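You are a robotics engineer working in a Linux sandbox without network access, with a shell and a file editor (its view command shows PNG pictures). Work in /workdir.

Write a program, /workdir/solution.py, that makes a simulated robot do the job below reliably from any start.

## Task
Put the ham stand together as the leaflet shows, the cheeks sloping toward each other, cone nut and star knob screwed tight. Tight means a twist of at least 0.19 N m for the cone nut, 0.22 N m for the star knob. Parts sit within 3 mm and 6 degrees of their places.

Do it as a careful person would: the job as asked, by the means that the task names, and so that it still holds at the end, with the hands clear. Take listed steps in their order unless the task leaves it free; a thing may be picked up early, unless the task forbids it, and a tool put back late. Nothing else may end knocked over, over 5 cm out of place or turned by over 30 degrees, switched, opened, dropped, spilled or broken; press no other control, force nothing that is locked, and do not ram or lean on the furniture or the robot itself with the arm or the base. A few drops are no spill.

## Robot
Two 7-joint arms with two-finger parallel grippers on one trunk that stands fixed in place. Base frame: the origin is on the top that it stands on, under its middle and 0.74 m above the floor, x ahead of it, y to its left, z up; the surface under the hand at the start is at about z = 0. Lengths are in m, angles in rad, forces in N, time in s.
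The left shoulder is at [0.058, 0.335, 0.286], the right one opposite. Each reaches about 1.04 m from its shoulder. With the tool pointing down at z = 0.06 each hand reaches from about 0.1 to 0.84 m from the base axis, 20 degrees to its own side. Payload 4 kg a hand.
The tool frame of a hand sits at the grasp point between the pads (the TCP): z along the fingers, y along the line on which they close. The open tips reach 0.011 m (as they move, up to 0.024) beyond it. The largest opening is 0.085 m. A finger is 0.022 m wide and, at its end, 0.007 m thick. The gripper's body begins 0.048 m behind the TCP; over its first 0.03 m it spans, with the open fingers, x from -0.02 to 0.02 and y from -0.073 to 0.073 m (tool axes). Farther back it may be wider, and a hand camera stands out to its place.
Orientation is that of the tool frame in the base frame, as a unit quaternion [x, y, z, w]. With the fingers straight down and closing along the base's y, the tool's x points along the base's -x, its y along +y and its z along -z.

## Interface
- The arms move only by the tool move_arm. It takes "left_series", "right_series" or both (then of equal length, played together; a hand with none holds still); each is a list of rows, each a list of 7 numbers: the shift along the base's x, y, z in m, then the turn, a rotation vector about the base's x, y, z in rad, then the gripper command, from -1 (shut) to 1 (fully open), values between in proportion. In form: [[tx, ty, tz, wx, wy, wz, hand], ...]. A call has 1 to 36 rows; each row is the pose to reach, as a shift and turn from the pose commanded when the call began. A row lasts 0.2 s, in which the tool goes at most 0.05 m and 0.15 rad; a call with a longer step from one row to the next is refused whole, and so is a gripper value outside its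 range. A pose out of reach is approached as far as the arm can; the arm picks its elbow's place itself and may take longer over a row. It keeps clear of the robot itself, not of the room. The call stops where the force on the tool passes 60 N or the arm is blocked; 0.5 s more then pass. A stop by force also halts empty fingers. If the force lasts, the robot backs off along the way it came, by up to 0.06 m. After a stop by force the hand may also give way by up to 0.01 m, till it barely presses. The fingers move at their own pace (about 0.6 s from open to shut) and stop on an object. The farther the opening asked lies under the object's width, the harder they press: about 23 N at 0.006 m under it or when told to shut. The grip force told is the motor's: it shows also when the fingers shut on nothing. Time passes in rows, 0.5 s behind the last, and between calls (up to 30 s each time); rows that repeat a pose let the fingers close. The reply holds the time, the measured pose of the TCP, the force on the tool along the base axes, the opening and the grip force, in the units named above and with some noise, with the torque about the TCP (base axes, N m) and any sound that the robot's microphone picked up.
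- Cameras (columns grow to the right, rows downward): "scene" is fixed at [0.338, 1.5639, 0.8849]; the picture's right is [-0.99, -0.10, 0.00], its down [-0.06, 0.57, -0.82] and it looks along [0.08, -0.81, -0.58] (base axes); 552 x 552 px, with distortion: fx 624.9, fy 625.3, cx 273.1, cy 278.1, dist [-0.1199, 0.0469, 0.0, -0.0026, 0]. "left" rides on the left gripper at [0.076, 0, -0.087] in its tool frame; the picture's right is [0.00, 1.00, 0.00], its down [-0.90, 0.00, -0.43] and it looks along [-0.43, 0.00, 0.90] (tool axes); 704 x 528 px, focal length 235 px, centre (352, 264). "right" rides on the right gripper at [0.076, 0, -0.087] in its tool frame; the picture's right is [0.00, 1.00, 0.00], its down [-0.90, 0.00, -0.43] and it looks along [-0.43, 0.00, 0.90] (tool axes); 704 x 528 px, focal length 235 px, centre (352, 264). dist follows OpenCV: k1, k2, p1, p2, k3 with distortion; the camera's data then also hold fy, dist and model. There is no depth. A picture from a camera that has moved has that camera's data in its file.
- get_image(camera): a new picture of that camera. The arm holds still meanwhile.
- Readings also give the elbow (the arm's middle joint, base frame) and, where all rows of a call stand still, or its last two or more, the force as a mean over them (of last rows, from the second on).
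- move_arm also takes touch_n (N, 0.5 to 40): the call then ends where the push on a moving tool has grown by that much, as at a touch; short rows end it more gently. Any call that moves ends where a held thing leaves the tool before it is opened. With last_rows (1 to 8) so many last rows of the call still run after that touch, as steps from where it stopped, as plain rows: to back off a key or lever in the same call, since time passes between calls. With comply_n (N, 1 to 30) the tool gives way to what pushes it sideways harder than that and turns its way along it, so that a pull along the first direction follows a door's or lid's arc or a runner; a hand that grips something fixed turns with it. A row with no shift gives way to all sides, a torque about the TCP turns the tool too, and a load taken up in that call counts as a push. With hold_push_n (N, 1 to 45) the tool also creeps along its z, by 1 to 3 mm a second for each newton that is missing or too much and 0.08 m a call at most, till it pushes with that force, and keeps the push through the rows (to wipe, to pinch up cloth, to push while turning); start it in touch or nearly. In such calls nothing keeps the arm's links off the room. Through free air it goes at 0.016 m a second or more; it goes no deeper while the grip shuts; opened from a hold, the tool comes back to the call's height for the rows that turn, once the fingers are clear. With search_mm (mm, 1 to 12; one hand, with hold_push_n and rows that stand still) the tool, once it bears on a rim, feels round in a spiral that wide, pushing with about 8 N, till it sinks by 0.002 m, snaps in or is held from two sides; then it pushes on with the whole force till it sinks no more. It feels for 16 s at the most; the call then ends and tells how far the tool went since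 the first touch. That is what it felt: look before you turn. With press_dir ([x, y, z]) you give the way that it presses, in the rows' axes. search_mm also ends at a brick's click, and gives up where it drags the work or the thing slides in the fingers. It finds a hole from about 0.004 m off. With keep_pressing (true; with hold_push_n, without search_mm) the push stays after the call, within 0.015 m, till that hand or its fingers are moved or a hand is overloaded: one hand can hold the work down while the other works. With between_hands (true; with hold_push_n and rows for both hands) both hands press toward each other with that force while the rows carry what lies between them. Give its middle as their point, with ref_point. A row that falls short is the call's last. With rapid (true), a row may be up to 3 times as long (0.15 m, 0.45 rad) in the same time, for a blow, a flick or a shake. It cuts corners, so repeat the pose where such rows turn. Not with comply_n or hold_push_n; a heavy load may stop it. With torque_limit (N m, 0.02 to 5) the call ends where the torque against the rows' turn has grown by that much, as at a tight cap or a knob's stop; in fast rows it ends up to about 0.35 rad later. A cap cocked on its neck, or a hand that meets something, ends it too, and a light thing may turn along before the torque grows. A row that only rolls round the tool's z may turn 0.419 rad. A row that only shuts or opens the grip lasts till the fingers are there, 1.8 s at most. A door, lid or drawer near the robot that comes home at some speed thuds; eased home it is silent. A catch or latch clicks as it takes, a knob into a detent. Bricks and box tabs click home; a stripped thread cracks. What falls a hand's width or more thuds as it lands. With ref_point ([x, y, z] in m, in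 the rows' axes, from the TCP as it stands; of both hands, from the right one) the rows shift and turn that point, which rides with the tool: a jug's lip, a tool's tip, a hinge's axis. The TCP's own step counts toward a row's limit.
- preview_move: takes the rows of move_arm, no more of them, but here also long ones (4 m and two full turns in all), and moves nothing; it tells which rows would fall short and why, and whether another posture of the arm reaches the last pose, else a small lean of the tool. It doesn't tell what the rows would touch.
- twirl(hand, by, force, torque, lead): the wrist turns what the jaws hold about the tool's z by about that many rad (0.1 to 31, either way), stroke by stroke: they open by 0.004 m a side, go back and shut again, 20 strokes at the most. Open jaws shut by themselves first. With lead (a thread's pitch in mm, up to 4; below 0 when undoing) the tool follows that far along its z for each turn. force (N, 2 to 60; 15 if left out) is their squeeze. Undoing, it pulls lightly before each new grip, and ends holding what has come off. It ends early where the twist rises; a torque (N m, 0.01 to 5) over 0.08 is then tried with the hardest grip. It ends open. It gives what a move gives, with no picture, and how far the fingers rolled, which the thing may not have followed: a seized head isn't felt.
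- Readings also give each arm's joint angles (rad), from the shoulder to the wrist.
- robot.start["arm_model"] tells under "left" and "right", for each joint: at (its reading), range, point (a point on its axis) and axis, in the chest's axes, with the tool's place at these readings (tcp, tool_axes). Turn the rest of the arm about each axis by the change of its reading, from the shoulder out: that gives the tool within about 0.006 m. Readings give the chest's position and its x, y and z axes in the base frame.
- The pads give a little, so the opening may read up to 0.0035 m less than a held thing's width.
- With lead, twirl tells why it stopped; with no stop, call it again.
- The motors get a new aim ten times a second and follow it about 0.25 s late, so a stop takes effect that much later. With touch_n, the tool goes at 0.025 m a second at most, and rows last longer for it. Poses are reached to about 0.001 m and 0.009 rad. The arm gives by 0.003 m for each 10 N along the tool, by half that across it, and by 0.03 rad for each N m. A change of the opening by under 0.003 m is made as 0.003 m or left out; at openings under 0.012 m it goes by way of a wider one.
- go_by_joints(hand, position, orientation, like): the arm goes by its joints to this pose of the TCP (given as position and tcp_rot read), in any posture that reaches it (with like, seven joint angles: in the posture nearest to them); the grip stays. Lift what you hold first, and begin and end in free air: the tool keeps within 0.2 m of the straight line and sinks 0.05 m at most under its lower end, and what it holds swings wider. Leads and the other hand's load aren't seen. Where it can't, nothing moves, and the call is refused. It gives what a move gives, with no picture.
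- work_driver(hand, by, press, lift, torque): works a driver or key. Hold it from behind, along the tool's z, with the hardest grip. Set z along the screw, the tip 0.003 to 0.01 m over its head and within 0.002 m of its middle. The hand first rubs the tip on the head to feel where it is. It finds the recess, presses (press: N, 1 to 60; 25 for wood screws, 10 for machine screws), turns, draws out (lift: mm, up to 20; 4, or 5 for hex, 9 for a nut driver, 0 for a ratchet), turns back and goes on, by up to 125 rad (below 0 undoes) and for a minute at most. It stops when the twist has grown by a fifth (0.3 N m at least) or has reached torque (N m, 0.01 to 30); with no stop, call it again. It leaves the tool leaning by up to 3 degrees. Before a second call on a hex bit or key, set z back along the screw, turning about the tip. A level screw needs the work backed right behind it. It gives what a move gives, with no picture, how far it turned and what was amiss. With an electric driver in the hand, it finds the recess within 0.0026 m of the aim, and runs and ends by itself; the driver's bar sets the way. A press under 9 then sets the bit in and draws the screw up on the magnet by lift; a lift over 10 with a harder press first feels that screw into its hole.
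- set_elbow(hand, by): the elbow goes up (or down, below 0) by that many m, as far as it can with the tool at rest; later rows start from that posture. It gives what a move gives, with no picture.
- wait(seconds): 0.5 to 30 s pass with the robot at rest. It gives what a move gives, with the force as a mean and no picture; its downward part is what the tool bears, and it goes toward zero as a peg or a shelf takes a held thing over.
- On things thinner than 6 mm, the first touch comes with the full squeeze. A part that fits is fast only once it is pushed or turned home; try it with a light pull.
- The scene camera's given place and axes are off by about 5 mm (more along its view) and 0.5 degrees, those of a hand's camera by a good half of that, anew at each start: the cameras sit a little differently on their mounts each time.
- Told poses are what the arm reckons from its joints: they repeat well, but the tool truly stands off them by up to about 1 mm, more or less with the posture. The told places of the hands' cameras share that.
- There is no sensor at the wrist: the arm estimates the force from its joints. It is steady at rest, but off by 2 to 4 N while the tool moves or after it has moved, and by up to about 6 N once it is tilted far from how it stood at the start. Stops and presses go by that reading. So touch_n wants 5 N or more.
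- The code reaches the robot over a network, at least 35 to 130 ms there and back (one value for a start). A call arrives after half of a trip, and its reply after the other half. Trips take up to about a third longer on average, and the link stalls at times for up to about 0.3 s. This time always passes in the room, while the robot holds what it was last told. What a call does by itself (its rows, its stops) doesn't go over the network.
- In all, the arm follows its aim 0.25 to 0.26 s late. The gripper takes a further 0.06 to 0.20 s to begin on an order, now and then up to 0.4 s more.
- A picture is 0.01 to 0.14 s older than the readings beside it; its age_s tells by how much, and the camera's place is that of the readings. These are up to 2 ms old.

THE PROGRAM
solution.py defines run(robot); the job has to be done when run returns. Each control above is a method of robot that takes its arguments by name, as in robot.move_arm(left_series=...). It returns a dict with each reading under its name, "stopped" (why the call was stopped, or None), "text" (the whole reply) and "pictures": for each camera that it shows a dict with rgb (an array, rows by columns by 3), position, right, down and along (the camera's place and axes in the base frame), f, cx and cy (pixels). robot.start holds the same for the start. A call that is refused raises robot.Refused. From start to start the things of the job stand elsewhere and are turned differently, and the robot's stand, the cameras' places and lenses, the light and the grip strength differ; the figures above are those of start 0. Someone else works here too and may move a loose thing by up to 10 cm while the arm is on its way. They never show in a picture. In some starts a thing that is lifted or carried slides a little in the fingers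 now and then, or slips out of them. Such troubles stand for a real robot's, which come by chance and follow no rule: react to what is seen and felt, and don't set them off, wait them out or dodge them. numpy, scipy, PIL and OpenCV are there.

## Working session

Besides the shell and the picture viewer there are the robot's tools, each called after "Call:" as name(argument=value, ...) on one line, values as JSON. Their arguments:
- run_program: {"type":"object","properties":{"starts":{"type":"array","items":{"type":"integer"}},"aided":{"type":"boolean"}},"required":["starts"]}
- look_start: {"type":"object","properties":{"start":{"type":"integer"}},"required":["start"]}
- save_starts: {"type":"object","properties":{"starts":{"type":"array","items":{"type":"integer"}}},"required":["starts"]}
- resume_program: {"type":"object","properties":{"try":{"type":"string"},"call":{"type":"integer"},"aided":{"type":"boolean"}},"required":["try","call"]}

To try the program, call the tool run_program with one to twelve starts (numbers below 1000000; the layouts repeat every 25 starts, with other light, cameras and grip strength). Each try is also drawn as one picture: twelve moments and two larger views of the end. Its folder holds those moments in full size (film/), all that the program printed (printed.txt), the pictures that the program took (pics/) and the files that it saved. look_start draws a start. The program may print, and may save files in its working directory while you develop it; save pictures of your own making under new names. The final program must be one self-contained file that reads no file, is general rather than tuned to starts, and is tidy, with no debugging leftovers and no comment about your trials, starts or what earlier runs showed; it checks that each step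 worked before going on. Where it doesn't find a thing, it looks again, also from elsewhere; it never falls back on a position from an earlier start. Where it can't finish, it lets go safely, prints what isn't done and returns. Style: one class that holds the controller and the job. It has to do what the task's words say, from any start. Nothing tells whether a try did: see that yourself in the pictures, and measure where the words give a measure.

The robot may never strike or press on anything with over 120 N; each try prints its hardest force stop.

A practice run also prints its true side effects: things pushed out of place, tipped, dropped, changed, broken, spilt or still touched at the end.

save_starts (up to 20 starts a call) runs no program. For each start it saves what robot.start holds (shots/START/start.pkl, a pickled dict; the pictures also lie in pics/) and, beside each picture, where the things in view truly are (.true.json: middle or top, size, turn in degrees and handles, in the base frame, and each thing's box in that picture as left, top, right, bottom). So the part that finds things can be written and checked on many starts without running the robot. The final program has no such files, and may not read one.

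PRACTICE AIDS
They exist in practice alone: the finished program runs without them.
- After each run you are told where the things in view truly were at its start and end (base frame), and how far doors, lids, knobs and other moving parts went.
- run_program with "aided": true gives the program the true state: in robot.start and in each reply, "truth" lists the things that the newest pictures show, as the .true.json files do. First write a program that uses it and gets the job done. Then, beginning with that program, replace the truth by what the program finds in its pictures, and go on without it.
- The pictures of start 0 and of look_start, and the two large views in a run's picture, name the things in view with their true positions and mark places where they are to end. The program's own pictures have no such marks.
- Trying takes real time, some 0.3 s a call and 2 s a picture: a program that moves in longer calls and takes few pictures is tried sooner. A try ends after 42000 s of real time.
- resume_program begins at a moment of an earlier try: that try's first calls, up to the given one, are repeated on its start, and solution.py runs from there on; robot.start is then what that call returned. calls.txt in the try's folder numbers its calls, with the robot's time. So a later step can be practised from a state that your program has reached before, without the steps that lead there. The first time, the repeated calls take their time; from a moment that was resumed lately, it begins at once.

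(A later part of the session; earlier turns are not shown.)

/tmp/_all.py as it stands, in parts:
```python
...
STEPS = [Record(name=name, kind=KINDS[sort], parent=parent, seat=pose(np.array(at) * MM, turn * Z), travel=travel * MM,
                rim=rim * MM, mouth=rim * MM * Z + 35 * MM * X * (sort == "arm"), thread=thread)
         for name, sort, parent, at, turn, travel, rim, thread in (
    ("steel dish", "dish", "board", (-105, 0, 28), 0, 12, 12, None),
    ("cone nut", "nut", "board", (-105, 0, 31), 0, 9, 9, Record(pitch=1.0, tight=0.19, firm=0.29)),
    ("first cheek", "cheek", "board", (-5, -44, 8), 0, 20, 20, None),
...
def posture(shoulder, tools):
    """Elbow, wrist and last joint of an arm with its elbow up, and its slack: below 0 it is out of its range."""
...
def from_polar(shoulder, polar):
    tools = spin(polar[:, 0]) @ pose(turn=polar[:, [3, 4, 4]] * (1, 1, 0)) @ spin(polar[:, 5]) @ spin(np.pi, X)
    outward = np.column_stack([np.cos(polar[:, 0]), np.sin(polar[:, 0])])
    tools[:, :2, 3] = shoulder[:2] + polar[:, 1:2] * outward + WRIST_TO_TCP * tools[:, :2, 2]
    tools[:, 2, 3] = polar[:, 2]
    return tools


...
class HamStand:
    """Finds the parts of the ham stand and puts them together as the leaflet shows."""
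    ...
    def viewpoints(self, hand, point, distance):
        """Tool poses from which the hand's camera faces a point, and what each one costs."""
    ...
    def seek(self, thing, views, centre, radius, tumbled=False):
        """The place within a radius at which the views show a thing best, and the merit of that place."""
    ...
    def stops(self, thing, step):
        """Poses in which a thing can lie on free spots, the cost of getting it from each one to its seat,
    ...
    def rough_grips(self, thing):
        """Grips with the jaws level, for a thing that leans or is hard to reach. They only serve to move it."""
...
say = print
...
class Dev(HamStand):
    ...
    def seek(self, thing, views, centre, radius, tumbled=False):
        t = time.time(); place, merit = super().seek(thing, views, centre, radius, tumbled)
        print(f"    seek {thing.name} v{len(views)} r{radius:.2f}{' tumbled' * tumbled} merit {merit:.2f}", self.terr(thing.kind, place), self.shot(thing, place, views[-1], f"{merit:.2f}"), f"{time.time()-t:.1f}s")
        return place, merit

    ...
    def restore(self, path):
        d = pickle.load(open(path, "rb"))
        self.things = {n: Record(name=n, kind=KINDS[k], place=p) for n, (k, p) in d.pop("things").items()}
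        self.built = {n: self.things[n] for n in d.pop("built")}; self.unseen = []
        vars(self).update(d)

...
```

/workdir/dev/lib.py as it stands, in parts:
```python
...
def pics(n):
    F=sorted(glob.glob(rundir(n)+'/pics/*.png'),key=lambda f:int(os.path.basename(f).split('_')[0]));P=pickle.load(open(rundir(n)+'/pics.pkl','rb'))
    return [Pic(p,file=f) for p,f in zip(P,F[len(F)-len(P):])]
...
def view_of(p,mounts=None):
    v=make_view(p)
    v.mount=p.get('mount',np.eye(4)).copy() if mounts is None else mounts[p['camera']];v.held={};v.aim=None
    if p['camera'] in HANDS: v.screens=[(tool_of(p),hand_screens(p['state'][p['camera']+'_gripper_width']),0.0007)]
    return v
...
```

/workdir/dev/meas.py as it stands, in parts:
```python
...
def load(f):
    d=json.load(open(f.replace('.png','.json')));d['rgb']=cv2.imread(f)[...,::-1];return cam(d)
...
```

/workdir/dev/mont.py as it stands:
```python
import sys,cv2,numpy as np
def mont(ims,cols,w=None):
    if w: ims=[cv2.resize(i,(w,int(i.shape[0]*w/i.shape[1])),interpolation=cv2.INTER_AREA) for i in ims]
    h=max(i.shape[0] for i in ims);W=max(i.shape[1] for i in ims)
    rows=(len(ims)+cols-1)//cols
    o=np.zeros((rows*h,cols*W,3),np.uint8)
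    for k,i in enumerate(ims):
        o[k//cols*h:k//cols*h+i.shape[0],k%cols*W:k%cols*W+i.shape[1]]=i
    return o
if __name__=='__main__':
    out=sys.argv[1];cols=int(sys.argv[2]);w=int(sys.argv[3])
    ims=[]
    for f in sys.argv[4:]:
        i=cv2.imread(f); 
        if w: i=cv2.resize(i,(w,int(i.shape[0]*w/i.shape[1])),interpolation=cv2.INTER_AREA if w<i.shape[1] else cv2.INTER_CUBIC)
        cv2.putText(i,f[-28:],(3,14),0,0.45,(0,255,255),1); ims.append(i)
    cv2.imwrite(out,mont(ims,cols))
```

Call:
run_program(starts=[153,152,159,156,196,155,157,158,162,166,167,168], aided=true)

```text
start 153: the program ran to its end; ended at 1957 s after 807 calls; force stops 0; side effects: none; picture: runs/026_start153/film.png
truly, at the start (base frame, m): ham stand board middle [0.541, -0.192, 0.02], turned 136.0 degrees; stand post middle [0.404, -0.27, 0.1], turned 144.0 degrees; stand arm middle [0.409, 0.084, 0.009], turned -171.0 degrees; hoof rest middle [0.236, -0.006, 0.049], turned 124.0 degrees; side cheek middle [0.857, -0.311, 0.039], turned 169.0 degrees; side cheek middle [0.457, -0.299, 0.039], turned -127.0 degrees; steel dish middle [0.743, -0.341, 0.008], turned 52.0 degrees; cone nut middle [0.83, -0.458, 0.014], turned 104.0 degrees; star knob middle [0.54, -0.006, 0.014], turned -116.0 degrees; parts block middle [0.267, -0.052, 0.013], turned 124.0 degrees; leaflet middle [0.33, -0.494, 0.133], turned 134.0 degrees
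truly, at the end (base frame, m): ham stand board middle [0.541, -0.192, 0.02], turned 135.0 degrees; stand post middle [0.447, -0.099, 0.107], turned 136.0 degrees; stand arm middle [0.473, -0.126, 0.186], turned 134.0 degrees; hoof rest middle [0.498, -0.152, 0.217], turned 134.0 degrees; side cheek middle [0.514, -0.227, 0.047], turned 135.0 degrees; side cheek middle [0.576, -0.164, 0.047], turned -45.0 degrees; steel dish middle [0.616, -0.266, 0.036], turned -117.0 degrees; cone nut middle [0.616, -0.266, 0.051], turned -114.0 degrees; star knob middle [0.449, -0.101, 0.21], turned -114.0 degrees; leaflet middle [0.33, -0.494, 0.133], turned 134.0 degrees
built 8 calls 807 troubles dish:122 nut:281

start 152: the program ran to its end; ended at 1530 s after 599 calls; force stops 0; side effects: none; picture: runs/026_start152/film.png
truly, at the start (base frame, m): ham stand board middle [0.502, -0.165, 0.02], turned 135.0 degrees; stand post middle [0.205, 0.057, 0.1], turned -97.0 degrees; stand arm middle [0.276, -0.033, 0.009], turned 77.0 degrees; hoof rest middle [0.146, -0.098, 0.049], turned 146.0 degrees; side cheek middle [0.843, -0.503, 0.039], turned 132.0 degrees; side cheek middle [0.426, -0.328, 0.039], turned -81.0 degrees; steel dish middle [0.658, -0.406, 0.008], turned 62.0 degrees; cone nut middle [0.782, -0.543, 0.014], turned 78.0 degrees; star knob middle [0.109, 0.1, 0.014], turned -112.0 degrees; leaflet middle [0.301, -0.53, 0.133], turned 133.0 degrees; cheek holder middle [0.615, -0.544, 0.013], turned 135.0 degrees
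truly, at the end (base frame, m): ham stand board middle [0.502, -0.165, 0.02], turned 135.0 degrees; stand post middle [0.407, -0.071, 0.106], turned -134.0 degrees; stand arm middle [0.433, -0.096, 0.187], turned 136.0 degrees; hoof rest middle [0.458, -0.12, 0.219], turned 136.0 degrees; side cheek middle [0.475, -0.2, 0.047], turned 135.0 degrees; side cheek middle [0.537, -0.138, 0.047], turned -45.0 degrees; steel dish middle [0.577, -0.239, 0.036], turned 78.0 degrees; cone nut middle [0.577, -0.239, 0.051], turned -99.0 degrees; star knob middle [0.408, -0.072, 0.21], turned -177.0 degrees; leaflet middle [0.301, -0.53, 0.133], turned 133.0 degrees
built 8 calls 599 troubles

start 159: the program ran to its end; ended at 1495 s after 618 calls; force stops 0; side effects: none; picture: runs/026_start159/film.png
truly, at the start (base frame, m): ham stand board middle [0.585, -0.256, 0.02], turned -30.0 degrees; stand post middle [0.37, -0.131, 0.1], turned -135.0 degrees; stand arm middle [0.318, -0.286, 0.009], turned 5.0 degrees; hoof rest middle [0.14, -0.032, 0.049], turned 152.0 degrees; side cheek middle [0.852, -0.549, 0.039], turned 133.0 degrees; side cheek middle [0.552, -0.7, 0.039], turned 102.0 degrees; steel dish middle [0.438, -0.389, 0.008], turned -102.0 degrees; cone nut middle [0.491, -0.484, 0.014], turned 127.0 degrees; star knob middle [0.432, -0.066, 0.014], turned 58.0 degrees; leaflet middle [0.266, -0.565, 0.133], turned 139.0 degrees; cheek holder middle [0.65, -0.58, 0.013], turned 135.0 degrees
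truly, at the end (base frame, m): ham stand board middle [0.584, -0.256, 0.02], turned -30.0 degrees; stand post middle [0.698, -0.322, 0.107], turned 150.0 degrees; stand arm middle [0.666, -0.303, 0.186], turned -31.0 degrees; hoof rest middle [0.635, -0.285, 0.217], turned 149.0 degrees; side cheek middle [0.602, -0.215, 0.047], turned -31.0 degrees; side cheek middle [0.558, -0.291, 0.047], turned 150.0 degrees; steel dish middle [0.494, -0.202, 0.036], turned -84.0 degrees; cone nut middle [0.494, -0.203, 0.051], turned 44.0 degrees; star knob middle [0.695, -0.32, 0.21], turned -52.0 degrees; leaflet middle [0.266, -0.565, 0.133], turned 139.0 degrees
built 8 calls 618 troubles

start 156: the program ran to its end; ended at 1476 s after 579 calls; force stops 0; side effects: none; picture: runs/026_start156/film.png
truly, at the start (base frame, m): ham stand board middle [0.545, -0.282, 0.02], turned 134.0 degrees; stand post middle [0.313, -0.275, 0.1], turned -54.0 degrees; stand arm middle [0.251, 0.021, 0.009], turned -116.0 degrees; hoof rest middle [0.146, -0.083, 0.049], turned 128.0 degrees; side cheek middle [0.768, -0.394, 0.039], turned 13.0 degrees; side cheek middle [0.833, -0.34, 0.039], turned 105.0 degrees; steel dish middle [0.427, -0.381, 0.008], turned 62.0 degrees; cone nut middle [0.567, -0.579, 0.014], turned -29.0 degrees; star knob middle [0.391, -0.066, 0.014], turned -19.0 degrees; leaflet middle [0.316, -0.538, 0.133], turned 139.0 degrees; cheek holder middle [0.686, -0.544, 0.013], turned 135.0 degrees; parts block middle [0.18, -0.126, 0.013], turned 128.0 degrees
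truly, at the end (base frame, m): ham stand board middle [0.545, -0.282, 0.02], turned 134.0 degrees; stand post middle [0.451, -0.185, 0.106], turned -45.0 degrees; stand arm middle [0.476, -0.211, 0.187], turned 134.0 degrees; hoof rest middle [0.5, -0.236, 0.219], turned -46.0 degrees; side cheek middle [0.58, -0.255, 0.047], turned -46.0 degrees; side cheek middle [0.516, -0.316, 0.047], turned 134.0 degrees; steel dish middle [0.617, -0.358, 0.036], turned -7.0 degrees; cone nut middle [0.618, -0.358, 0.051], turned -143.0 degrees; star knob middle [0.452, -0.186, 0.21], turned -67.0 degrees; leaflet middle [0.316, -0.538, 0.133], turned 139.0 degrees
built 8 calls 579 troubles

start 196: the program did not end by itself; ended at 280 s after 144 calls; force stops 0; side effects: ham cone is still touched; picture: runs/026_start196/film.png
truly, at the start (base frame, m): ham stand board middle [0.51, -0.264, 0.02], turned -151.0 degrees; stand post middle [0.287, -0.248, 0.1], turned 151.0 degrees; stand arm middle [0.218, 0.08, 0.009], turned 60.0 degrees; hoof rest middle [0.27, -0.057, 0.049], turned 118.0 degrees; side cheek middle [0.555, -0.469, 0.039], turned -169.0 degrees; side cheek middle [0.775, -0.711, 0.039], turned -103.0 degrees; steel dish middle [0.75, -0.442, 0.008], turned -60.0 degrees; cone nut middle [0.613, -0.588, 0.014], turned 165.0 degrees; star knob middle [0.405, -0.041, 0.014], turned -37.0 degrees; leaflet middle [0.328, -0.537, 0.133], turned 131.0 degrees; parts block middle [0.296, -0.105, 0.013], turned 118.0 degrees
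truly, at the end (base frame, m): ham stand board middle [0.51, -0.264, 0.02], turned -151.0 degrees; stand post middle [0.287, -0.248, 0.1], turned 151.0 degrees; stand arm middle [0.218, 0.08, 0.009], turned 60.0 degrees; hoof rest middle [0.27, -0.057, 0.049], turned 118.0 degrees; side cheek middle [0.555, -0.469, 0.039], turned -169.0 degrees; side cheek middle [0.775, -0.711, 0.039], turned -103.0 degrees; steel dish middle [0.602, -0.212, 0.036], turned -51.0 degrees; cone nut middle [0.613, -0.587, 0.059], turned -157.0 degrees; star knob middle [0.405, -0.041, 0.014], turned -37.0 degrees; cheek holder middle [0.721, -0.58, 0.013], turned 135.0 degrees; leaflet middle [0.328, -0.537, 0.133], turned 131.0 degrees

start 155: the program ran to its end; ended at 1314 s after 531 calls; force stops 0; side effects: none; picture: runs/026_start155/film.png
truly, at the start (base frame, m): ham stand board middle [0.635, -0.245, 0.02], turned 141.0 degrees; stand post middle [0.464, 0.033, 0.1], turned -43.0 degrees; stand arm middle [0.461, -0.373, 0.009], turned 83.0 degrees; hoof rest middle [0.193, -0.113, 0.049], turned 124.0 degrees; side cheek middle [0.573, -0.43, 0.039], turned -130.0 degrees; side cheek middle [0.672, -0.642, 0.039], turned 130.0 degrees; steel dish middle [0.892, -0.433, 0.008], turned -133.0 degrees; cone nut middle [0.637, -0.545, 0.014], turned 62.0 degrees; star knob middle [0.391, -0.29, 0.014], turned 38.0 degrees; leaflet middle [0.344, -0.508, 0.133], turned 135.0 degrees; parts block middle [0.224, -0.158, 0.013], turned 124.0 degrees
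truly, at the end (base frame, m): ham stand board middle [0.635, -0.245, 0.02], turned 141.0 degrees; stand post middle [0.531, -0.161, 0.106], turned -38.0 degrees; stand arm middle [0.56, -0.184, 0.187], turned 142.0 degrees; hoof rest middle [0.588, -0.206, 0.218], turned 140.0 degrees; side cheek middle [0.612, -0.283, 0.047], turned 141.0 degrees; side cheek middle [0.667, -0.214, 0.047], turned -39.0 degrees; steel dish middle [0.717, -0.312, 0.036], turned -127.0 degrees; cone nut middle [0.717, -0.311, 0.051], turned -123.0 degrees; star knob middle [0.533, -0.162, 0.21], turned 2.0 degrees; leaflet middle [0.344, -0.508, 0.133], turned 135.0 degrees
built 8 calls 531 troubles

start 157: the program ran to its end; ended at 1885 s after 788 calls; force stops 0; side effects: none; picture: runs/026_start157/film.png
truly, at the start (base frame, m): ham stand board middle [0.551, -0.23, 0.02], turned -134.0 degrees; stand post middle [0.197, -0.019, 0.1], turned -40.0 degrees; stand arm middle [0.417, 0.021, 0.009], turned -117.0 degrees; hoof rest middle [0.216, -0.109, 0.049], turned 137.0 degrees; side cheek middle [0.858, -0.447, 0.039], turned -84.0 degrees; side cheek middle [0.68, -0.375, 0.039], turned 134.0 degrees; steel dish middle [0.775, -0.33, 0.008], turned -67.0 degrees; cone nut middle [0.968, -0.461, 0.014], turned -52.0 degrees; star knob middle [0.535, -0.052, 0.014], turned -112.0 degrees; leaflet middle [0.408, -0.535, 0.133], turned 137.0 degrees; cheek holder middle [0.756, -0.545, 0.013], turned 135.0 degrees; parts block middle [0.256, -0.146, 0.013], turned 137.0 degrees
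truly, at the end (base frame, m): ham stand board middle [0.55, -0.23, 0.02], turned -133.0 degrees; stand post middle [0.458, -0.327, 0.106], turned -133.0 degrees; stand arm middle [0.483, -0.301, 0.187], turned -133.0 degrees; hoof rest middle [0.507, -0.275, 0.218], turned 47.0 degrees; side cheek middle [0.522, -0.196, 0.047], turned 46.0 degrees; side cheek middle [0.586, -0.256, 0.047], turned -133.0 degrees; steel dish middle [0.623, -0.154, 0.036], turned -76.0 degrees; cone nut middle [0.622, -0.154, 0.051], turned 116.0 degrees; star knob middle [0.459, -0.326, 0.21], turned -149.0 degrees
built 8 calls 788 troubles post:449

start 158: the program ran to its end; ended at 1414 s after 565 calls; force stops 0; side effects: none; picture: runs/026_start158/film.png
truly, at the start (base frame, m): ham stand board middle [0.516, -0.282, 0.02], turned 37.0 degrees; stand post middle [0.416, -0.027, 0.1], turned 152.0 degrees; stand arm middle [0.514, -0.024, 0.009], turned 126.0 degrees; hoof rest middle [0.229, -0.179, 0.049], turned 149.0 degrees; side cheek middle [0.861, -0.526, 0.039], turned 56.0 degrees; side cheek middle [0.642, -0.532, 0.039], turned 80.0 degrees; steel dish middle [0.763, -0.437, 0.008], turned 158.0 degrees; cone nut middle [0.613, -0.432, 0.014], turned -26.0 degrees; star knob middle [0.33, -0.04, 0.014], turned -145.0 degrees; leaflet middle [0.348, -0.552, 0.133], turned 138.0 degrees; parts block middle [0.276, -0.207, 0.013], turned 149.0 degrees
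truly, at the end (base frame, m): ham stand board middle [0.517, -0.28, 0.02], turned 37.0 degrees; stand post middle [0.624, -0.199, 0.106], turned 128.0 degrees; stand arm middle [0.596, -0.221, 0.187], turned 37.0 degrees; hoof rest middle [0.569, -0.242, 0.219], turned 37.0 degrees; side cheek middle [0.54, -0.319, 0.047], turned -143.0 degrees; side cheek middle [0.487, -0.248, 0.047], turned 37.0 degrees; steel dish middle [0.434, -0.344, 0.036], turned 104.0 degrees; cone nut middle [0.433, -0.344, 0.051], turned 87.0 degrees; star knob middle [0.624, -0.2, 0.21], turned 141.0 degrees; leaflet middle [0.348, -0.552, 0.133], turned 138.0 degrees
built 8 calls 565 troubles

start 162: the program ran to its end; ended at 1852 s after 802 calls; force stops 4, the hardest at 74 N; side effects: none; picture: runs/026_start162/film.png
truly, at the start (base frame, m): ham stand board middle [0.505, -0.326, 0.02], turned 133.0 degrees; stand post middle [0.32, 0.096, 0.1], turned 45.0 degrees; stand arm middle [0.661, -0.257, 0.009], turned -168.0 degrees; hoof rest middle [0.199, -0.081, 0.049], turned 161.0 degrees; side cheek middle [0.819, -0.545, 0.039], turned 99.0 degrees; side cheek middle [0.399, -0.423, 0.039], turned -63.0 degrees; steel dish middle [0.775, -0.454, 0.008], turned 129.0 degrees; cone nut middle [0.502, -0.603, 0.014], turned 45.0 degrees; star knob middle [0.385, -0.008, 0.014], turned -102.0 degrees; parts block middle [0.251, -0.099, 0.013], turned 161.0 degrees; leaflet middle [0.257, -0.567, 0.133], turned 135.0 degrees; cheek holder middle [0.686, -0.615, 0.013], turned 135.0 degrees
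truly, at the end (base frame, m): ham stand board middle [0.502, -0.329, 0.02], turned 135.0 degrees; stand post middle [0.408, -0.234, 0.106], turned -135.0 degrees; stand arm middle [0.434, -0.259, 0.187], turned 135.0 degrees; hoof rest middle [0.459, -0.285, 0.218], turned 135.0 degrees; side cheek middle [0.474, -0.364, 0.047], turned 135.0 degrees; side cheek middle [0.537, -0.302, 0.047], turned -45.0 degrees; steel dish middle [0.575, -0.404, 0.036], turned 113.0 degrees; cone nut middle [0.576, -0.404, 0.051], turned -100.0 degrees; star knob middle [0.409, -0.235, 0.21], turned -127.0 degrees; leaflet middle [0.257, -0.567, 0.133], turned 135.0 degrees
built 8 calls 802 troubles nut:160 post:391 arm:484 arm:546 hoof:717

start 166: the program ran to its end; ended at 1587 s after 659 calls; force stops 0; side effects: none; picture: runs/026_start166/film.png
truly, at the start (base frame, m): ham stand board middle [0.505, -0.13, 0.02], turned 42.0 degrees; stand post middle [0.111, -0.161, 0.1], turned -92.0 degrees; stand arm middle [0.277, 0.221, 0.009], turned -107.0 degrees; hoof rest middle [0.26, -0.011, 0.049], turned 156.0 degrees; side cheek middle [0.517, -0.344, 0.039], turned 172.0 degrees; side cheek middle [0.817, -0.497, 0.039], turned 56.0 degrees; steel dish middle [0.702, -0.272, 0.008], turned 167.0 degrees; cone nut middle [0.816, -0.351, 0.014], turned 12.0 degrees; star knob middle [0.184, 0.097, 0.014], turned -120.0 degrees; leaflet middle [0.362, -0.509, 0.133], turned 144.0 degrees; parts block middle [0.311, -0.033, 0.013], turned 156.0 degrees; cheek holder middle [0.686, -0.474, 0.013], turned 135.0 degrees
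truly, at the end (base frame, m): ham stand board middle [0.505, -0.131, 0.02], turned 42.0 degrees; stand post middle [0.604, -0.04, 0.106], turned 43.0 degrees; stand arm middle [0.578, -0.065, 0.187], turned 42.0 degrees; hoof rest middle [0.552, -0.088, 0.219], turned 41.0 degrees; side cheek middle [0.531, -0.167, 0.047], turned -137.0 degrees; side cheek middle [0.471, -0.102, 0.047], turned 42.0 degrees; steel dish middle [0.427, -0.202, 0.036], turned 134.0 degrees; cone nut middle [0.427, -0.202, 0.051], turned 109.0 degrees; star knob middle [0.603, -0.041, 0.21], turned -153.0 degrees
built 8 calls 659 troubles nut:135

start 167: the program ran to its end; ended at 1547 s after 650 calls; force stops 0; side effects: none; picture: runs/026_start167/film.png
truly, at the start (base frame, m): ham stand board middle [0.606, -0.301, 0.02], turned 150.0 degrees; stand post middle [0.342, -0.39, 0.1], turned 32.0 degrees; stand arm middle [0.32, -0.051, 0.009], turned -45.0 degrees; hoof rest middle [0.157, -0.132, 0.049], turned 101.0 degrees; side cheek middle [0.56, -0.682, 0.039], turned 40.0 degrees; side cheek middle [0.522, -0.48, 0.039], turned 43.0 degrees; steel dish middle [0.862, -0.466, 0.008], turned -47.0 degrees; cone nut middle [0.467, -0.53, 0.014], turned -135.0 degrees; star knob middle [0.255, 0.062, 0.014], turned 11.0 degrees; leaflet middle [0.286, -0.576, 0.133], turned 128.0 degrees; cheek holder middle [0.686, -0.615, 0.013], turned 135.0 degrees
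truly, at the end (base frame, m): ham stand board middle [0.606, -0.302, 0.02], turned 150.0 degrees; stand post middle [0.49, -0.234, 0.106], turned -29.0 degrees; stand arm middle [0.521, -0.251, 0.187], turned 150.0 degrees; hoof rest middle [0.552, -0.268, 0.219], turned -30.0 degrees; side cheek middle [0.633, -0.266, 0.047], turned -30.0 degrees; side cheek middle [0.588, -0.342, 0.047], turned 149.0 degrees; steel dish middle [0.697, -0.354, 0.036], turned -30.0 degrees; cone nut middle [0.697, -0.355, 0.051], turned 64.0 degrees; star knob middle [0.491, -0.234, 0.21], turned -49.0 degrees; leaflet middle [0.286, -0.576, 0.133], turned 128.0 degrees
built 8 calls 650 troubles nut:140 arm:424

start 168: the program ran to its end; ended at 1519 s after 633 calls; force stops 0; side effects: none; picture: runs/026_start168/film.png
truly, at the start (base frame, m): ham stand board middle [0.553, -0.212, 0.02], turned 135.0 degrees; stand post middle [0.358, -0.276, 0.1], turned -112.0 degrees; stand arm middle [0.384, 0.015, 0.009], turned 32.0 degrees; hoof rest middle [0.146, -0.04, 0.049], turned 138.0 degrees; side cheek middle [0.684, -0.129, 0.039], turned 161.0 degrees; side cheek middle [0.681, -0.598, 0.039], turned 116.0 degrees; steel dish middle [0.819, -0.387, 0.008], turned -38.0 degrees; cone nut middle [0.645, -0.658, 0.014], turned -94.0 degrees; star knob middle [0.278, -0.031, 0.014], turned 45.0 degrees; leaflet middle [0.38, -0.515, 0.133], turned 133.0 degrees; cheek holder middle [0.686, -0.474, 0.013], turned 135.0 degrees
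truly, at the end (base frame, m): ham stand board middle [0.553, -0.212, 0.02], turned 134.0 degrees; stand post middle [0.459, -0.116, 0.106], turned -44.0 degrees; stand arm middle [0.484, -0.141, 0.187], turned 135.0 degrees; hoof rest middle [0.509, -0.166, 0.219], turned -45.0 degrees; side cheek middle [0.588, -0.185, 0.047], turned -46.0 degrees; side cheek middle [0.525, -0.247, 0.047], turned 135.0 degrees; steel dish middle [0.627, -0.287, 0.036], turned -37.0 degrees; cone nut middle [0.627, -0.287, 0.051], turned -128.0 degrees; star knob middle [0.459, -0.117, 0.21], turned 8.0 degrees
built 8 calls 633 troubles dish:84 hoof:550
```

```bash
cd /workdir; ls runs/026_start196; cat runs/026_start196/printed.txt | tail -5; tail -12 runs/026_start196/log.txt | cut -c1-260; tail -4 runs/026_start196/calls.txt | cut -c1-300; for d in runs/026*; do echo $d; grep -h "TROUBLE" $d/log.txt; done
```

```text
calls.txt
film
film.png
log.txt
pics
printed.txt
s103.pkl
s119.pkl
s39.pkl
solution.py
    track board 0.92/1 moved [-0.4 -0.4 -0.4] [-0.1 -0.2  0. ] err [-1.1 -0.7 0.3] tilt 0/0 dyaw 0 #33
   inspect steel dish True True [-0.0 0.7 1.0] 0.4deg
   review 114
===== cone nut call 119 t 233.3
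   locate cone nut 119
    regain cone nut merit 0.94 moved [-0.1 -0.4 -0.2] 0.7deg err [-1.2 0.3 -1.0] tilt 90/90 dyaw 0 #34 1.6s
    track cone nut 0.86/1 moved [-0.1 -0.1 -0.1] [ 0.1  0.4 -0.4] err [-1.3 0.4 -0.8] tilt 90/90 dyaw 0 #35
   inspect cone nut False False [11.2 -374.3 -35.9] 90.0deg
   plan cone nut right cost 6.69 direct False grip [16.6 0.0 20.0] z[-1.  0.  0.] w0.04 lean 0 6.9s
    track cone nut 0.85/1 moved [0.3 0.6 -0.0] [ 0.   0.  -0.1] err [-1.0 1.1 -0.8] tilt 90/90 dyaw 0 #36
    inhand cone nut merit 0.89 moved [0.6 -1.7 -0.3] 0.1deg err [-2.0 0.9 -0.4] tilt 90/91 dyaw 0 #37 0.7s
   set_down 144
141 276.4 s move_arm
142 277.8 s move_arm
143 280.1 s move_arm
144 280.1 s get_image
runs/026_start152
runs/026_start153
!! TROUBLE 122 RuntimeError: the steel dish slipped out of the fingers
!! TROUBLE 281 RuntimeError: the cone nut slipped out of the fingers
runs/026_start155
runs/026_start156
runs/026_start157
!! TROUBLE 449 RuntimeError: the post slipped out of the fingers
runs/026_start158
runs/026_start159
runs/026_start162
!! TROUBLE 160 RuntimeError: the cone nut slipped out of the fingers
!! TROUBLE 391 RuntimeError: the post can't be carried to its place
!! TROUBLE 484 RuntimeError: the grip missed the arm
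!! TROUBLE 546 RuntimeError: the arm slipped out of the fingers
!! TROUBLE 717 RuntimeError: the hoof rest has slid in the fingers
runs/026_start166
!! TROUBLE 135 RuntimeError: the cone nut slipped out of the fingers
runs/026_start167
!! TROUBLE 140 RuntimeError: the cone nut slipped out of the fingers
!! TROUBLE 424 RuntimeError: the arm slipped out of the fingers
runs/026_start168
!! TROUBLE 84 RuntimeError: the steel dish slipped out of the fingers
!! TROUBLE 550 RuntimeError: the hoof rest has slid in the fingers
runs/026_start196
```

```bash
cd /workdir; grep -n "force on the tool passed\|passed 60\|blocked\|stopped" runs/026_start162/log.txt | grep -v twirl | cut -c1-330 | head -20
```

```text
61:  [160] move_arm {} [470.8 -70.2 75.0] F [-0.4, -0.4, 0.3] T [-0.05, -0.01, -0.14] w 0.0 22.6 stopped in row 8 (right hand): the held thing left the tool; the commanded pose is now the measured one
146:  [389] move_arm {} [390.7 -255.5 233.5] F [-0.5, -2.2, 6.0] T [0.16, 0.32, 0.0] w 0.0077 31.6 stops so far: 1, the hardest at 65 N | stopped in row 3 (right hand): the force on the tool passed its limit at 65 N (the readings are from after the stop); the commanded pose is now the measured one
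147:  [391] move_arm {} [392.1 -254.5 233.6] F [-0.1, 0.9, 3.6] T [-0.19, 0.15, -0.03] w 0.0077 31.9 stops so far: 2, the hardest at 66 N | stopped in row 3 (right hand): the force on the tool passed its limit at 66 N (the readings are from after the stop); the commanded pose is now the measured one
152:  [396] move_arm {} [420.2 -462.4 212.5] F [-0.1, -1.0, 6.5] T [0.23, 0.01, 0.08] w 0.0077 32.2 stops so far: 3, the hardest at 73 N | stopped in row 3 (right hand): the force on the tool passed its limit at 73 N (the readings are from after the stop); the commanded pose is now the measured one
153:  [398] move_arm {} [418.7 -462.8 212.5] F [0.4, -1.0, 5.3] T [0.12, 0.09, 0.1] w 0.0077 32.0 stops so far: 4, the hardest at 74 N | stopped in row 3 (right hand): the force on the tool passed its limit at 74 N (the readings are from after the stop); the commanded pose is now the measured one
214:  [546] move_arm {} [700.1 -340.4 67.5] F [0.8, -1.4, 0.3] T [0.29, 0.21, 0.02] w 0.0059 2.4 stops so far: 4, the hardest at 74 N | stopped in row 7 (right hand): the held thing left the tool; the commanded pose is now the measured one
```

```bash
cd /workdir/dev; cat st.py lib.py | head -70; cat src/d_motion.py; free -g; cat /sys/fs/cgroup/memory.max /sys/fs/cgroup/memory.events 2>/dev/null
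```

```text
from lib import *
import lib
def job(run,call):
    """The job as it stood at a saved advance, with the arms as in the next picture."""
    d=rundir(run);P=[p for p in pics(run) if p['call']>=call][0]
    class R: start=dict(pickle.load(open('/workdir/shots/%d/start.pkl'%(run[1]%25),'rb')),**P['state'])
    j=Dev(R);j.restore(f'{d}/s{call}.pkl');j.state=R.start
    for n,q in P['things'].items(): j.things[n].place=q
    return j
import glob,sys,os
for f in sorted(glob.glob('/workdir/dev/src/*.py')):
    pass
_src=''.join(open(f).read() for f in sorted(glob.glob('/workdir/dev/src/*.py')))+open('/workdir/dev/aid.py').read()
open('/tmp/_all.py','w').write(_src)
exec(compile(_src,'/tmp/_all.py','exec'))
from mont import mont
def rundir(n): return glob.glob(f'/workdir/runs/{n:03d}_*' if isinstance(n,int) else f'/workdir/runs/{n[0]:03d}_start{n[1]}')[0]
class Pic(dict):
    def __missing__(s,k):
        if k!='rgb':raise KeyError(k)
        s['rgb']=cv2.imread(s['file'])[...,::-1];return s['rgb']
def pics(n):
    F=sorted(glob.glob(rundir(n)+'/pics/*.png'),key=lambda f:int(os.path.basename(f).split('_')[0]));P=pickle.load(open(rundir(n)+'/pics.pkl','rb'))
    return [Pic(p,file=f) for p,f in zip(P,F[len(F)-len(P):])]
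def pic(n,call): return min(pics(n),key=lambda p:abs(p['call']-call))
def saved(n,name='state'): return Record(**pickle.load(open(rundir(n)+f'/{name}.pkl','rb')))
def tool_of(p):
    h=p['camera'];return pose(p['state'][h+'_position'],Rotation.from_quat(p['state'][h+'_tcp_rot']).as_rotvec())
def view_of(p,mounts=None):
    v=make_view(p)
    v.mount=p.get('mount',np.eye(4)).copy() if mounts is None else mounts[p['camera']];v.held={};v.aim=None
    if p['camera'] in HANDS: v.screens=[(tool_of(p),hand_screens(p['state'][p['camera']+'_gripper_width']),0.0007)]
    return v
def show(ims,cols,f='/workdir/v/a.png'): cv2.imwrite(f,mont(ims,cols))


# ---------------------------------------------------------------- the arms

HANDS = ("left", "right")
UPPER_ARM, FOREARM, WRIST_TO_TCP, FULL_OPENING = 0.4208, 0.3143, 0.3095, 0.085
CAMERA = pose((0.076, 0, -0.087), (0, -0.442, 0)) @ spin(np.pi / 2)
MAST = hulls([lathe((52, 0), (52, 90), count=12), box((-160, 60), 64, (85, 120)),
              np.vstack([box((-45, 5), 30, (110, 120)), box((-300, -170), 60, (690, 700))])])
COLUMN = hulls([lathe((55, 0), (55, 345), count=12)])


def posture(shoulder, tools):
    """Elbow, wrist and last joint of an arm with its elbow up, and its slack: below 0 it is out of its range."""
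    along = tools[..., :3, 2]
    wrist = tools[..., :3, 3] - WRIST_TO_TCP * along
    stretch, line = length(wrist - shoulder), unit(wrist - shoulder)
    side = unit(np.cross(Z, line))
    out = (UPPER_ARM ** 2 - FOREARM ** 2 + stretch ** 2) / (2 * stretch)
    rise = np.sqrt((UPPER_ARM ** 2 - out ** 2).clip(0))
    elbow = shoulder + out[..., None] * line + rise[..., None] * np.cross(line, side)
    forearm = unit(wrist - elbow)
    hinge = unit(np.cross(forearm, along))
    bend, twist = np.arccos(dot(forearm, along).clip(-1, 1)), np.arccos(dot(side, hinge).clip(-1, 1))
    roll = np.arctan2(dot(np.cross(hinge, -tools[..., :3, 1]), along), dot(hinge, -tools[..., :3, 1]))
    slack = np.min([(0.730 - stretch) / 0.04, (stretch - 0.25) / 0.04, (bend - 0.25) / 0.25, (1.98 - bend) / 0.25,
                    (2.0 - twist) / 0.4, (2.9 - np.abs(roll)) / 0.4, (2.5 - np.abs(heading(line))) / 0.4,
                    (dot(elbow - shoulder, np.cross(side, Z)) - 0.03) / 0.05,
                    (length((wrist - shoulder)[..., :2]) - 0.13) / 0.06], axis=0)
    return Record(elbow=elbow, wrist=wrist, roll=roll, slack=slack)


def to_polar(shoulder, tool):
    """A tool pose as the wrist's bearing and distance, the TCP's height, the tool's lean (2) and its roll."""
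    arm = posture(shoulder, tool)
    bearing = heading(arm.wrist - shoulder)
    local = (spin(-bearing) @ tool)[:3, :3]
    lean = unit(np.cross(-Z, local[:, 2])) * np.arccos(np.clip(-local[2, 2], -1, 1))
    roll = heading(Rotation.from_rotvec(-lean).apply(local[:, 0]))
    roll -= 2 * np.pi * np.round((roll + arm.roll) / (2 * np.pi))
    return np.array([bearing, length((arm.wrist - shoulder)[:2]), tool[2, 3], lean[0], lean[1], roll])


def from_polar(shoulder, polar):
    tools = spin(polar[:, 0]) @ pose(turn=polar[:, [3, 4, 4]] * (1, 1, 0)) @ spin(polar[:, 5]) @ spin(np.pi, X)
    outward = np.column_stack([np.cos(polar[:, 0]), np.sin(polar[:, 0])])
    tools[:, :2, 3] = shoulder[:2] + polar[:, 1:2] * outward + WRIST_TO_TCP * tools[:, :2, 2]
    tools[:, 2, 3] = polar[:, 2]
    return tools


def polar_span(change):
    """About how far the hand moves, in m, for a change of polar coordinates."""
    return length(change * (0.6, 1, 1, 0.3, 0.3, 0.2))


def polar_path(stations):
    legs = [np.linspace(start, end, int(polar_span(end - start) / 0.012) + 2)[1:]
            for start, end in zip(stations, stations[1:])]
    return np.vstack([stations[0], *legs])


def detours(first, last, chance):
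    """Stations between two polar poses: the direct way, ways at several heights, then ways drawn by chance."""
    def lifted(polar, height):
        height = max(height, polar[2])
        rise = height + WRIST_TO_TCP * np.cos(length(polar[3:5])) - 0.286
        nearest = 0.08 + np.sqrt(max(FOREARM ** 2 - (UPPER_ARM - rise) ** 2, 0))
        farthest = np.sqrt(max(0.72 ** 2 - rise ** 2, 0.04))
        return np.array([polar[0], np.clip(polar[1], nearest, farthest), height, *polar[3:]])

    yield [first, last]
    for height in (0.3, 0.38, 0.46, 0.24, 0.19, 0.14, 0.0):
        yield [first, lifted(first, height), lifted(last, height), last]
    while True:
        middle = first + chance.uniform(size=6) * (last - first) + chance.normal(size=6) * (0.2, 0.1, 0, 0.2, 0.2, 0.3)
        heights = chance.uniform(0.1, 0.55) * chance.uniform(0.3, 1, size=3)
        yield [first, lifted(first, heights[0]), lifted(middle, heights[1]), lifted(last, heights[2]), last]


def paced(tools, step):
    """Rows along a path, at most a step apart, that start and end gently."""
    tools = np.array(tools)
    ways = np.maximum(length(np.diff(tools[:, :3, 3], axis=0)), length(turn_between(tools[:-1], tools[1:])) / 3)
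    along = np.append(0, np.cumsum(ways + 1e-9))
    count = int(along[-1] / step) + 3
    speeds = np.minimum(np.minimum(np.arange(count), np.arange(count)[::-1]) + 1, 3)
    at = (np.cumsum(speeds) / speeds.sum() * along[-1]).clip(None, along[-1])
    turns = Slerp(along, Rotation.from_matrix(tools[:, :3, :3]))(at).as_rotvec()
    return pose(np.column_stack([np.interp(at, along, tools[:, axis, 3]) for axis in range(3)]), turns)


def straight(start, end, step=0.01):
    """Poses from one to another, the first left out."""
    shift, turn = end[:3, 3] - start[:3, 3], turn_between(start, end)
    count = int(max(length(shift) / step, length(turn) / (4 * step))) + 1
    share = np.arange(1, count + 1)[:, None] / count
    tools = pose(turn=share * turn) @ start
    tools[:, :3, 3] = start[:3, 3] + share * shift
    return tools


def hand_balls(opening):
    """The hand as balls (x, y, z, radius) in the tool's frame."""
    tip, half = fingertip(opening), opening / 2
    balls = [(0, 0, z, 0.04) for z in (-0.11, -0.14, -0.17, -0.2, -0.24)]
    balls += [(0, 0, -0.3, 0.06), (0.083, 0, -0.095, 0.026), (-0.038, 0, -0.095, 0.028), (0.068, 0, -0.149, 0.022)]
    for side in (1, -1):
        balls += [(0, side * 0.02, -0.07, 0.022), (0.068, side * 0.03, -0.149, 0.022)]
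        balls += [(x, side * (half + y), tip, 0) for x in (-0.0105, 0.0105) for y in (0, 0.007)]
        balls += [(x, side * (half + 0.004), tip - back, 0.004)
                  for x in (-0.007, 0, 0.007) for back in (0.004, 0.012, 0.02, 0.028)]
        knuckles = np.linspace((half + 0.013, tip - 0.038), (0.054 + 0.12 * opening, -0.06 - 0.2 * opening), 5)
        balls += [(x, side * y, z, 0.01) for x in (-0.01, 0.01) for y, z in knuckles]
    return np.array(balls)


def hand_screens(opening):
    """The hand as solids that hide things from its own camera."""
    tip, half = fingertip(opening) / MM, opening / 2 / MM
    finger = [box(23, (half + 1.5, half + 8), (tip - 38, tip + 1)),
              np.vstack([box(16, (half + 7, half + 11), (tip - 6, tip)), box(22, (half + 4, half + 17), (tip - 52, tip - 36))]),
              np.vstack([box(39, (half - 5, half + 7), (tip - 52, tip - 46)), box(39, (6, 20), (-95, -85))]),
              np.vstack([box(30, (half + 5, half + 29), (tip - 56, tip - 46)), box(30, (20, 78), (-110, -80))])]
    palm = np.vstack([box(34, 34, (-60, -52)), ring(38, -110, 8), ring(38, -76, 8)])
    return hulls([palm] + [solid * (1, side, 1) for solid in finger for side in (1, -1)])


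def limb_balls(shoulder, elbow, wrist):
    """Balls along an arm from its shoulder to its wrist, wider about the elbow, whose place is less sure."""
    share = np.linspace(0.15, 1, 7)[:, None]
    elbow, wrist = elbow[..., None, :], wrist[..., None, :]
    centres = np.concatenate([shoulder + share * (elbow - shoulder), wrist + share * (elbow - wrist)], axis=-2)
    return centres, 0.05 + 0.025 * np.tile(share[:, 0], 2)


def obstacle(frame, model):
    corners = np.vstack(model.solids)
    middle = (corners.min(axis=0) + corners.max(axis=0)) / 2
    return Record(planes=[planes @ inverse(frame) for planes in model.planes], middle=carry(frame, middle[None])[0],
                  radius=length(corners - middle).max())


def clearance(centres, radii, obstacles, far=0.05):
    """For each set of balls, the least gap to the table and to the obstacles, up to far."""
    radii = np.broadcast_to(radii, centres.shape[:-1])
    gaps = np.minimum(centres[..., 2] - radii, far)
    for each in obstacles:
        near = length(centres - each.middle) < each.radius + radii + far
        if near.any():
            points = np.vstack([centres[near].T, np.ones(near.sum())])
            depth = np.min([(planes @ points).max(axis=0) for planes in each.planes], axis=0)
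            gaps[near] = np.minimum(gaps[near], depth - radii[near])
    return gaps.min(axis=-1)
               total        used        free      shared  buff/cache   available
Mem:               3           0           3           0           0           3
Swap:              0           0           0
```

```bash
cd /workdir/dev; dmesg 2>/dev/null | tail -5; cat > mem.py <<'E'
from lib import *
import tracemalloc,resource
class R: start=pickle.load(open('/workdir/shots/21/start.pkl','rb'))
j=Dev(R);j.restore('/workdir/runs/026_start196/s119.pkl')
h='left';t=from_polar(j.shoulders[h],np.array([[1.3,.42,.42,0,0,0]]))[0]
j.state=dict(j.state,**{h+'_position':t[:3,3],h+'_tcp_rot':Rotation.from_matrix(t[:3,:3]).as_quat(),h+'_elbow':posture(j.shoulders[h],t).elbow})
def peak(n,f):
    tracemalloc.start();t=time.time();r=f();say(n,f'{tracemalloc.get_traced_memory()[1]/1e6:.0f} MB {time.time()-t:.1f}s');tracemalloc.stop();return r
say('rss',resource.getrusage(0).ru_maxrss/1e3)
for s in STEPS: peak('stops '+s.name,lambda:j.stops(j.things[s.name],s))
peak('viewpoints',lambda:j.viewpoints('right',np.array([.5,-.3,0]),.3))
peak('rough',lambda:j.rough_grips(j.things['post']))
P=pics((26,153));V=[view_of(p) for p in P[:18]]
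for n in('board','leaflet','cone nut','hoof rest'):peak('seek '+n,lambda:HamStand.seek(j,j.things[n],V,np.array([.5,-.3,0]),.8))
say('rss',resource.getrusage(0).ru_maxrss/1e3)
E
python3 mem.py
```

```text
rss 86.928
stops steel dish 8 MB 0.1s
stops cone nut 579 MB 5.4s
stops first cheek 92 MB 1.3s
stops second cheek 102 MB 1.4s
stops post 171 MB 1.8s
stops arm 78 MB 0.8s
stops star knob 256 MB 2.1s
stops hoof rest 206 MB 1.9s
viewpoints 8 MB 0.1s
rough 9 MB 0.2s
seek board 467 MB 16.9s
seek leaflet 42 MB 9.7s
seek cone nut 39 MB 5.5s
seek hoof rest 41 MB 10.0s
rss 695.572
```

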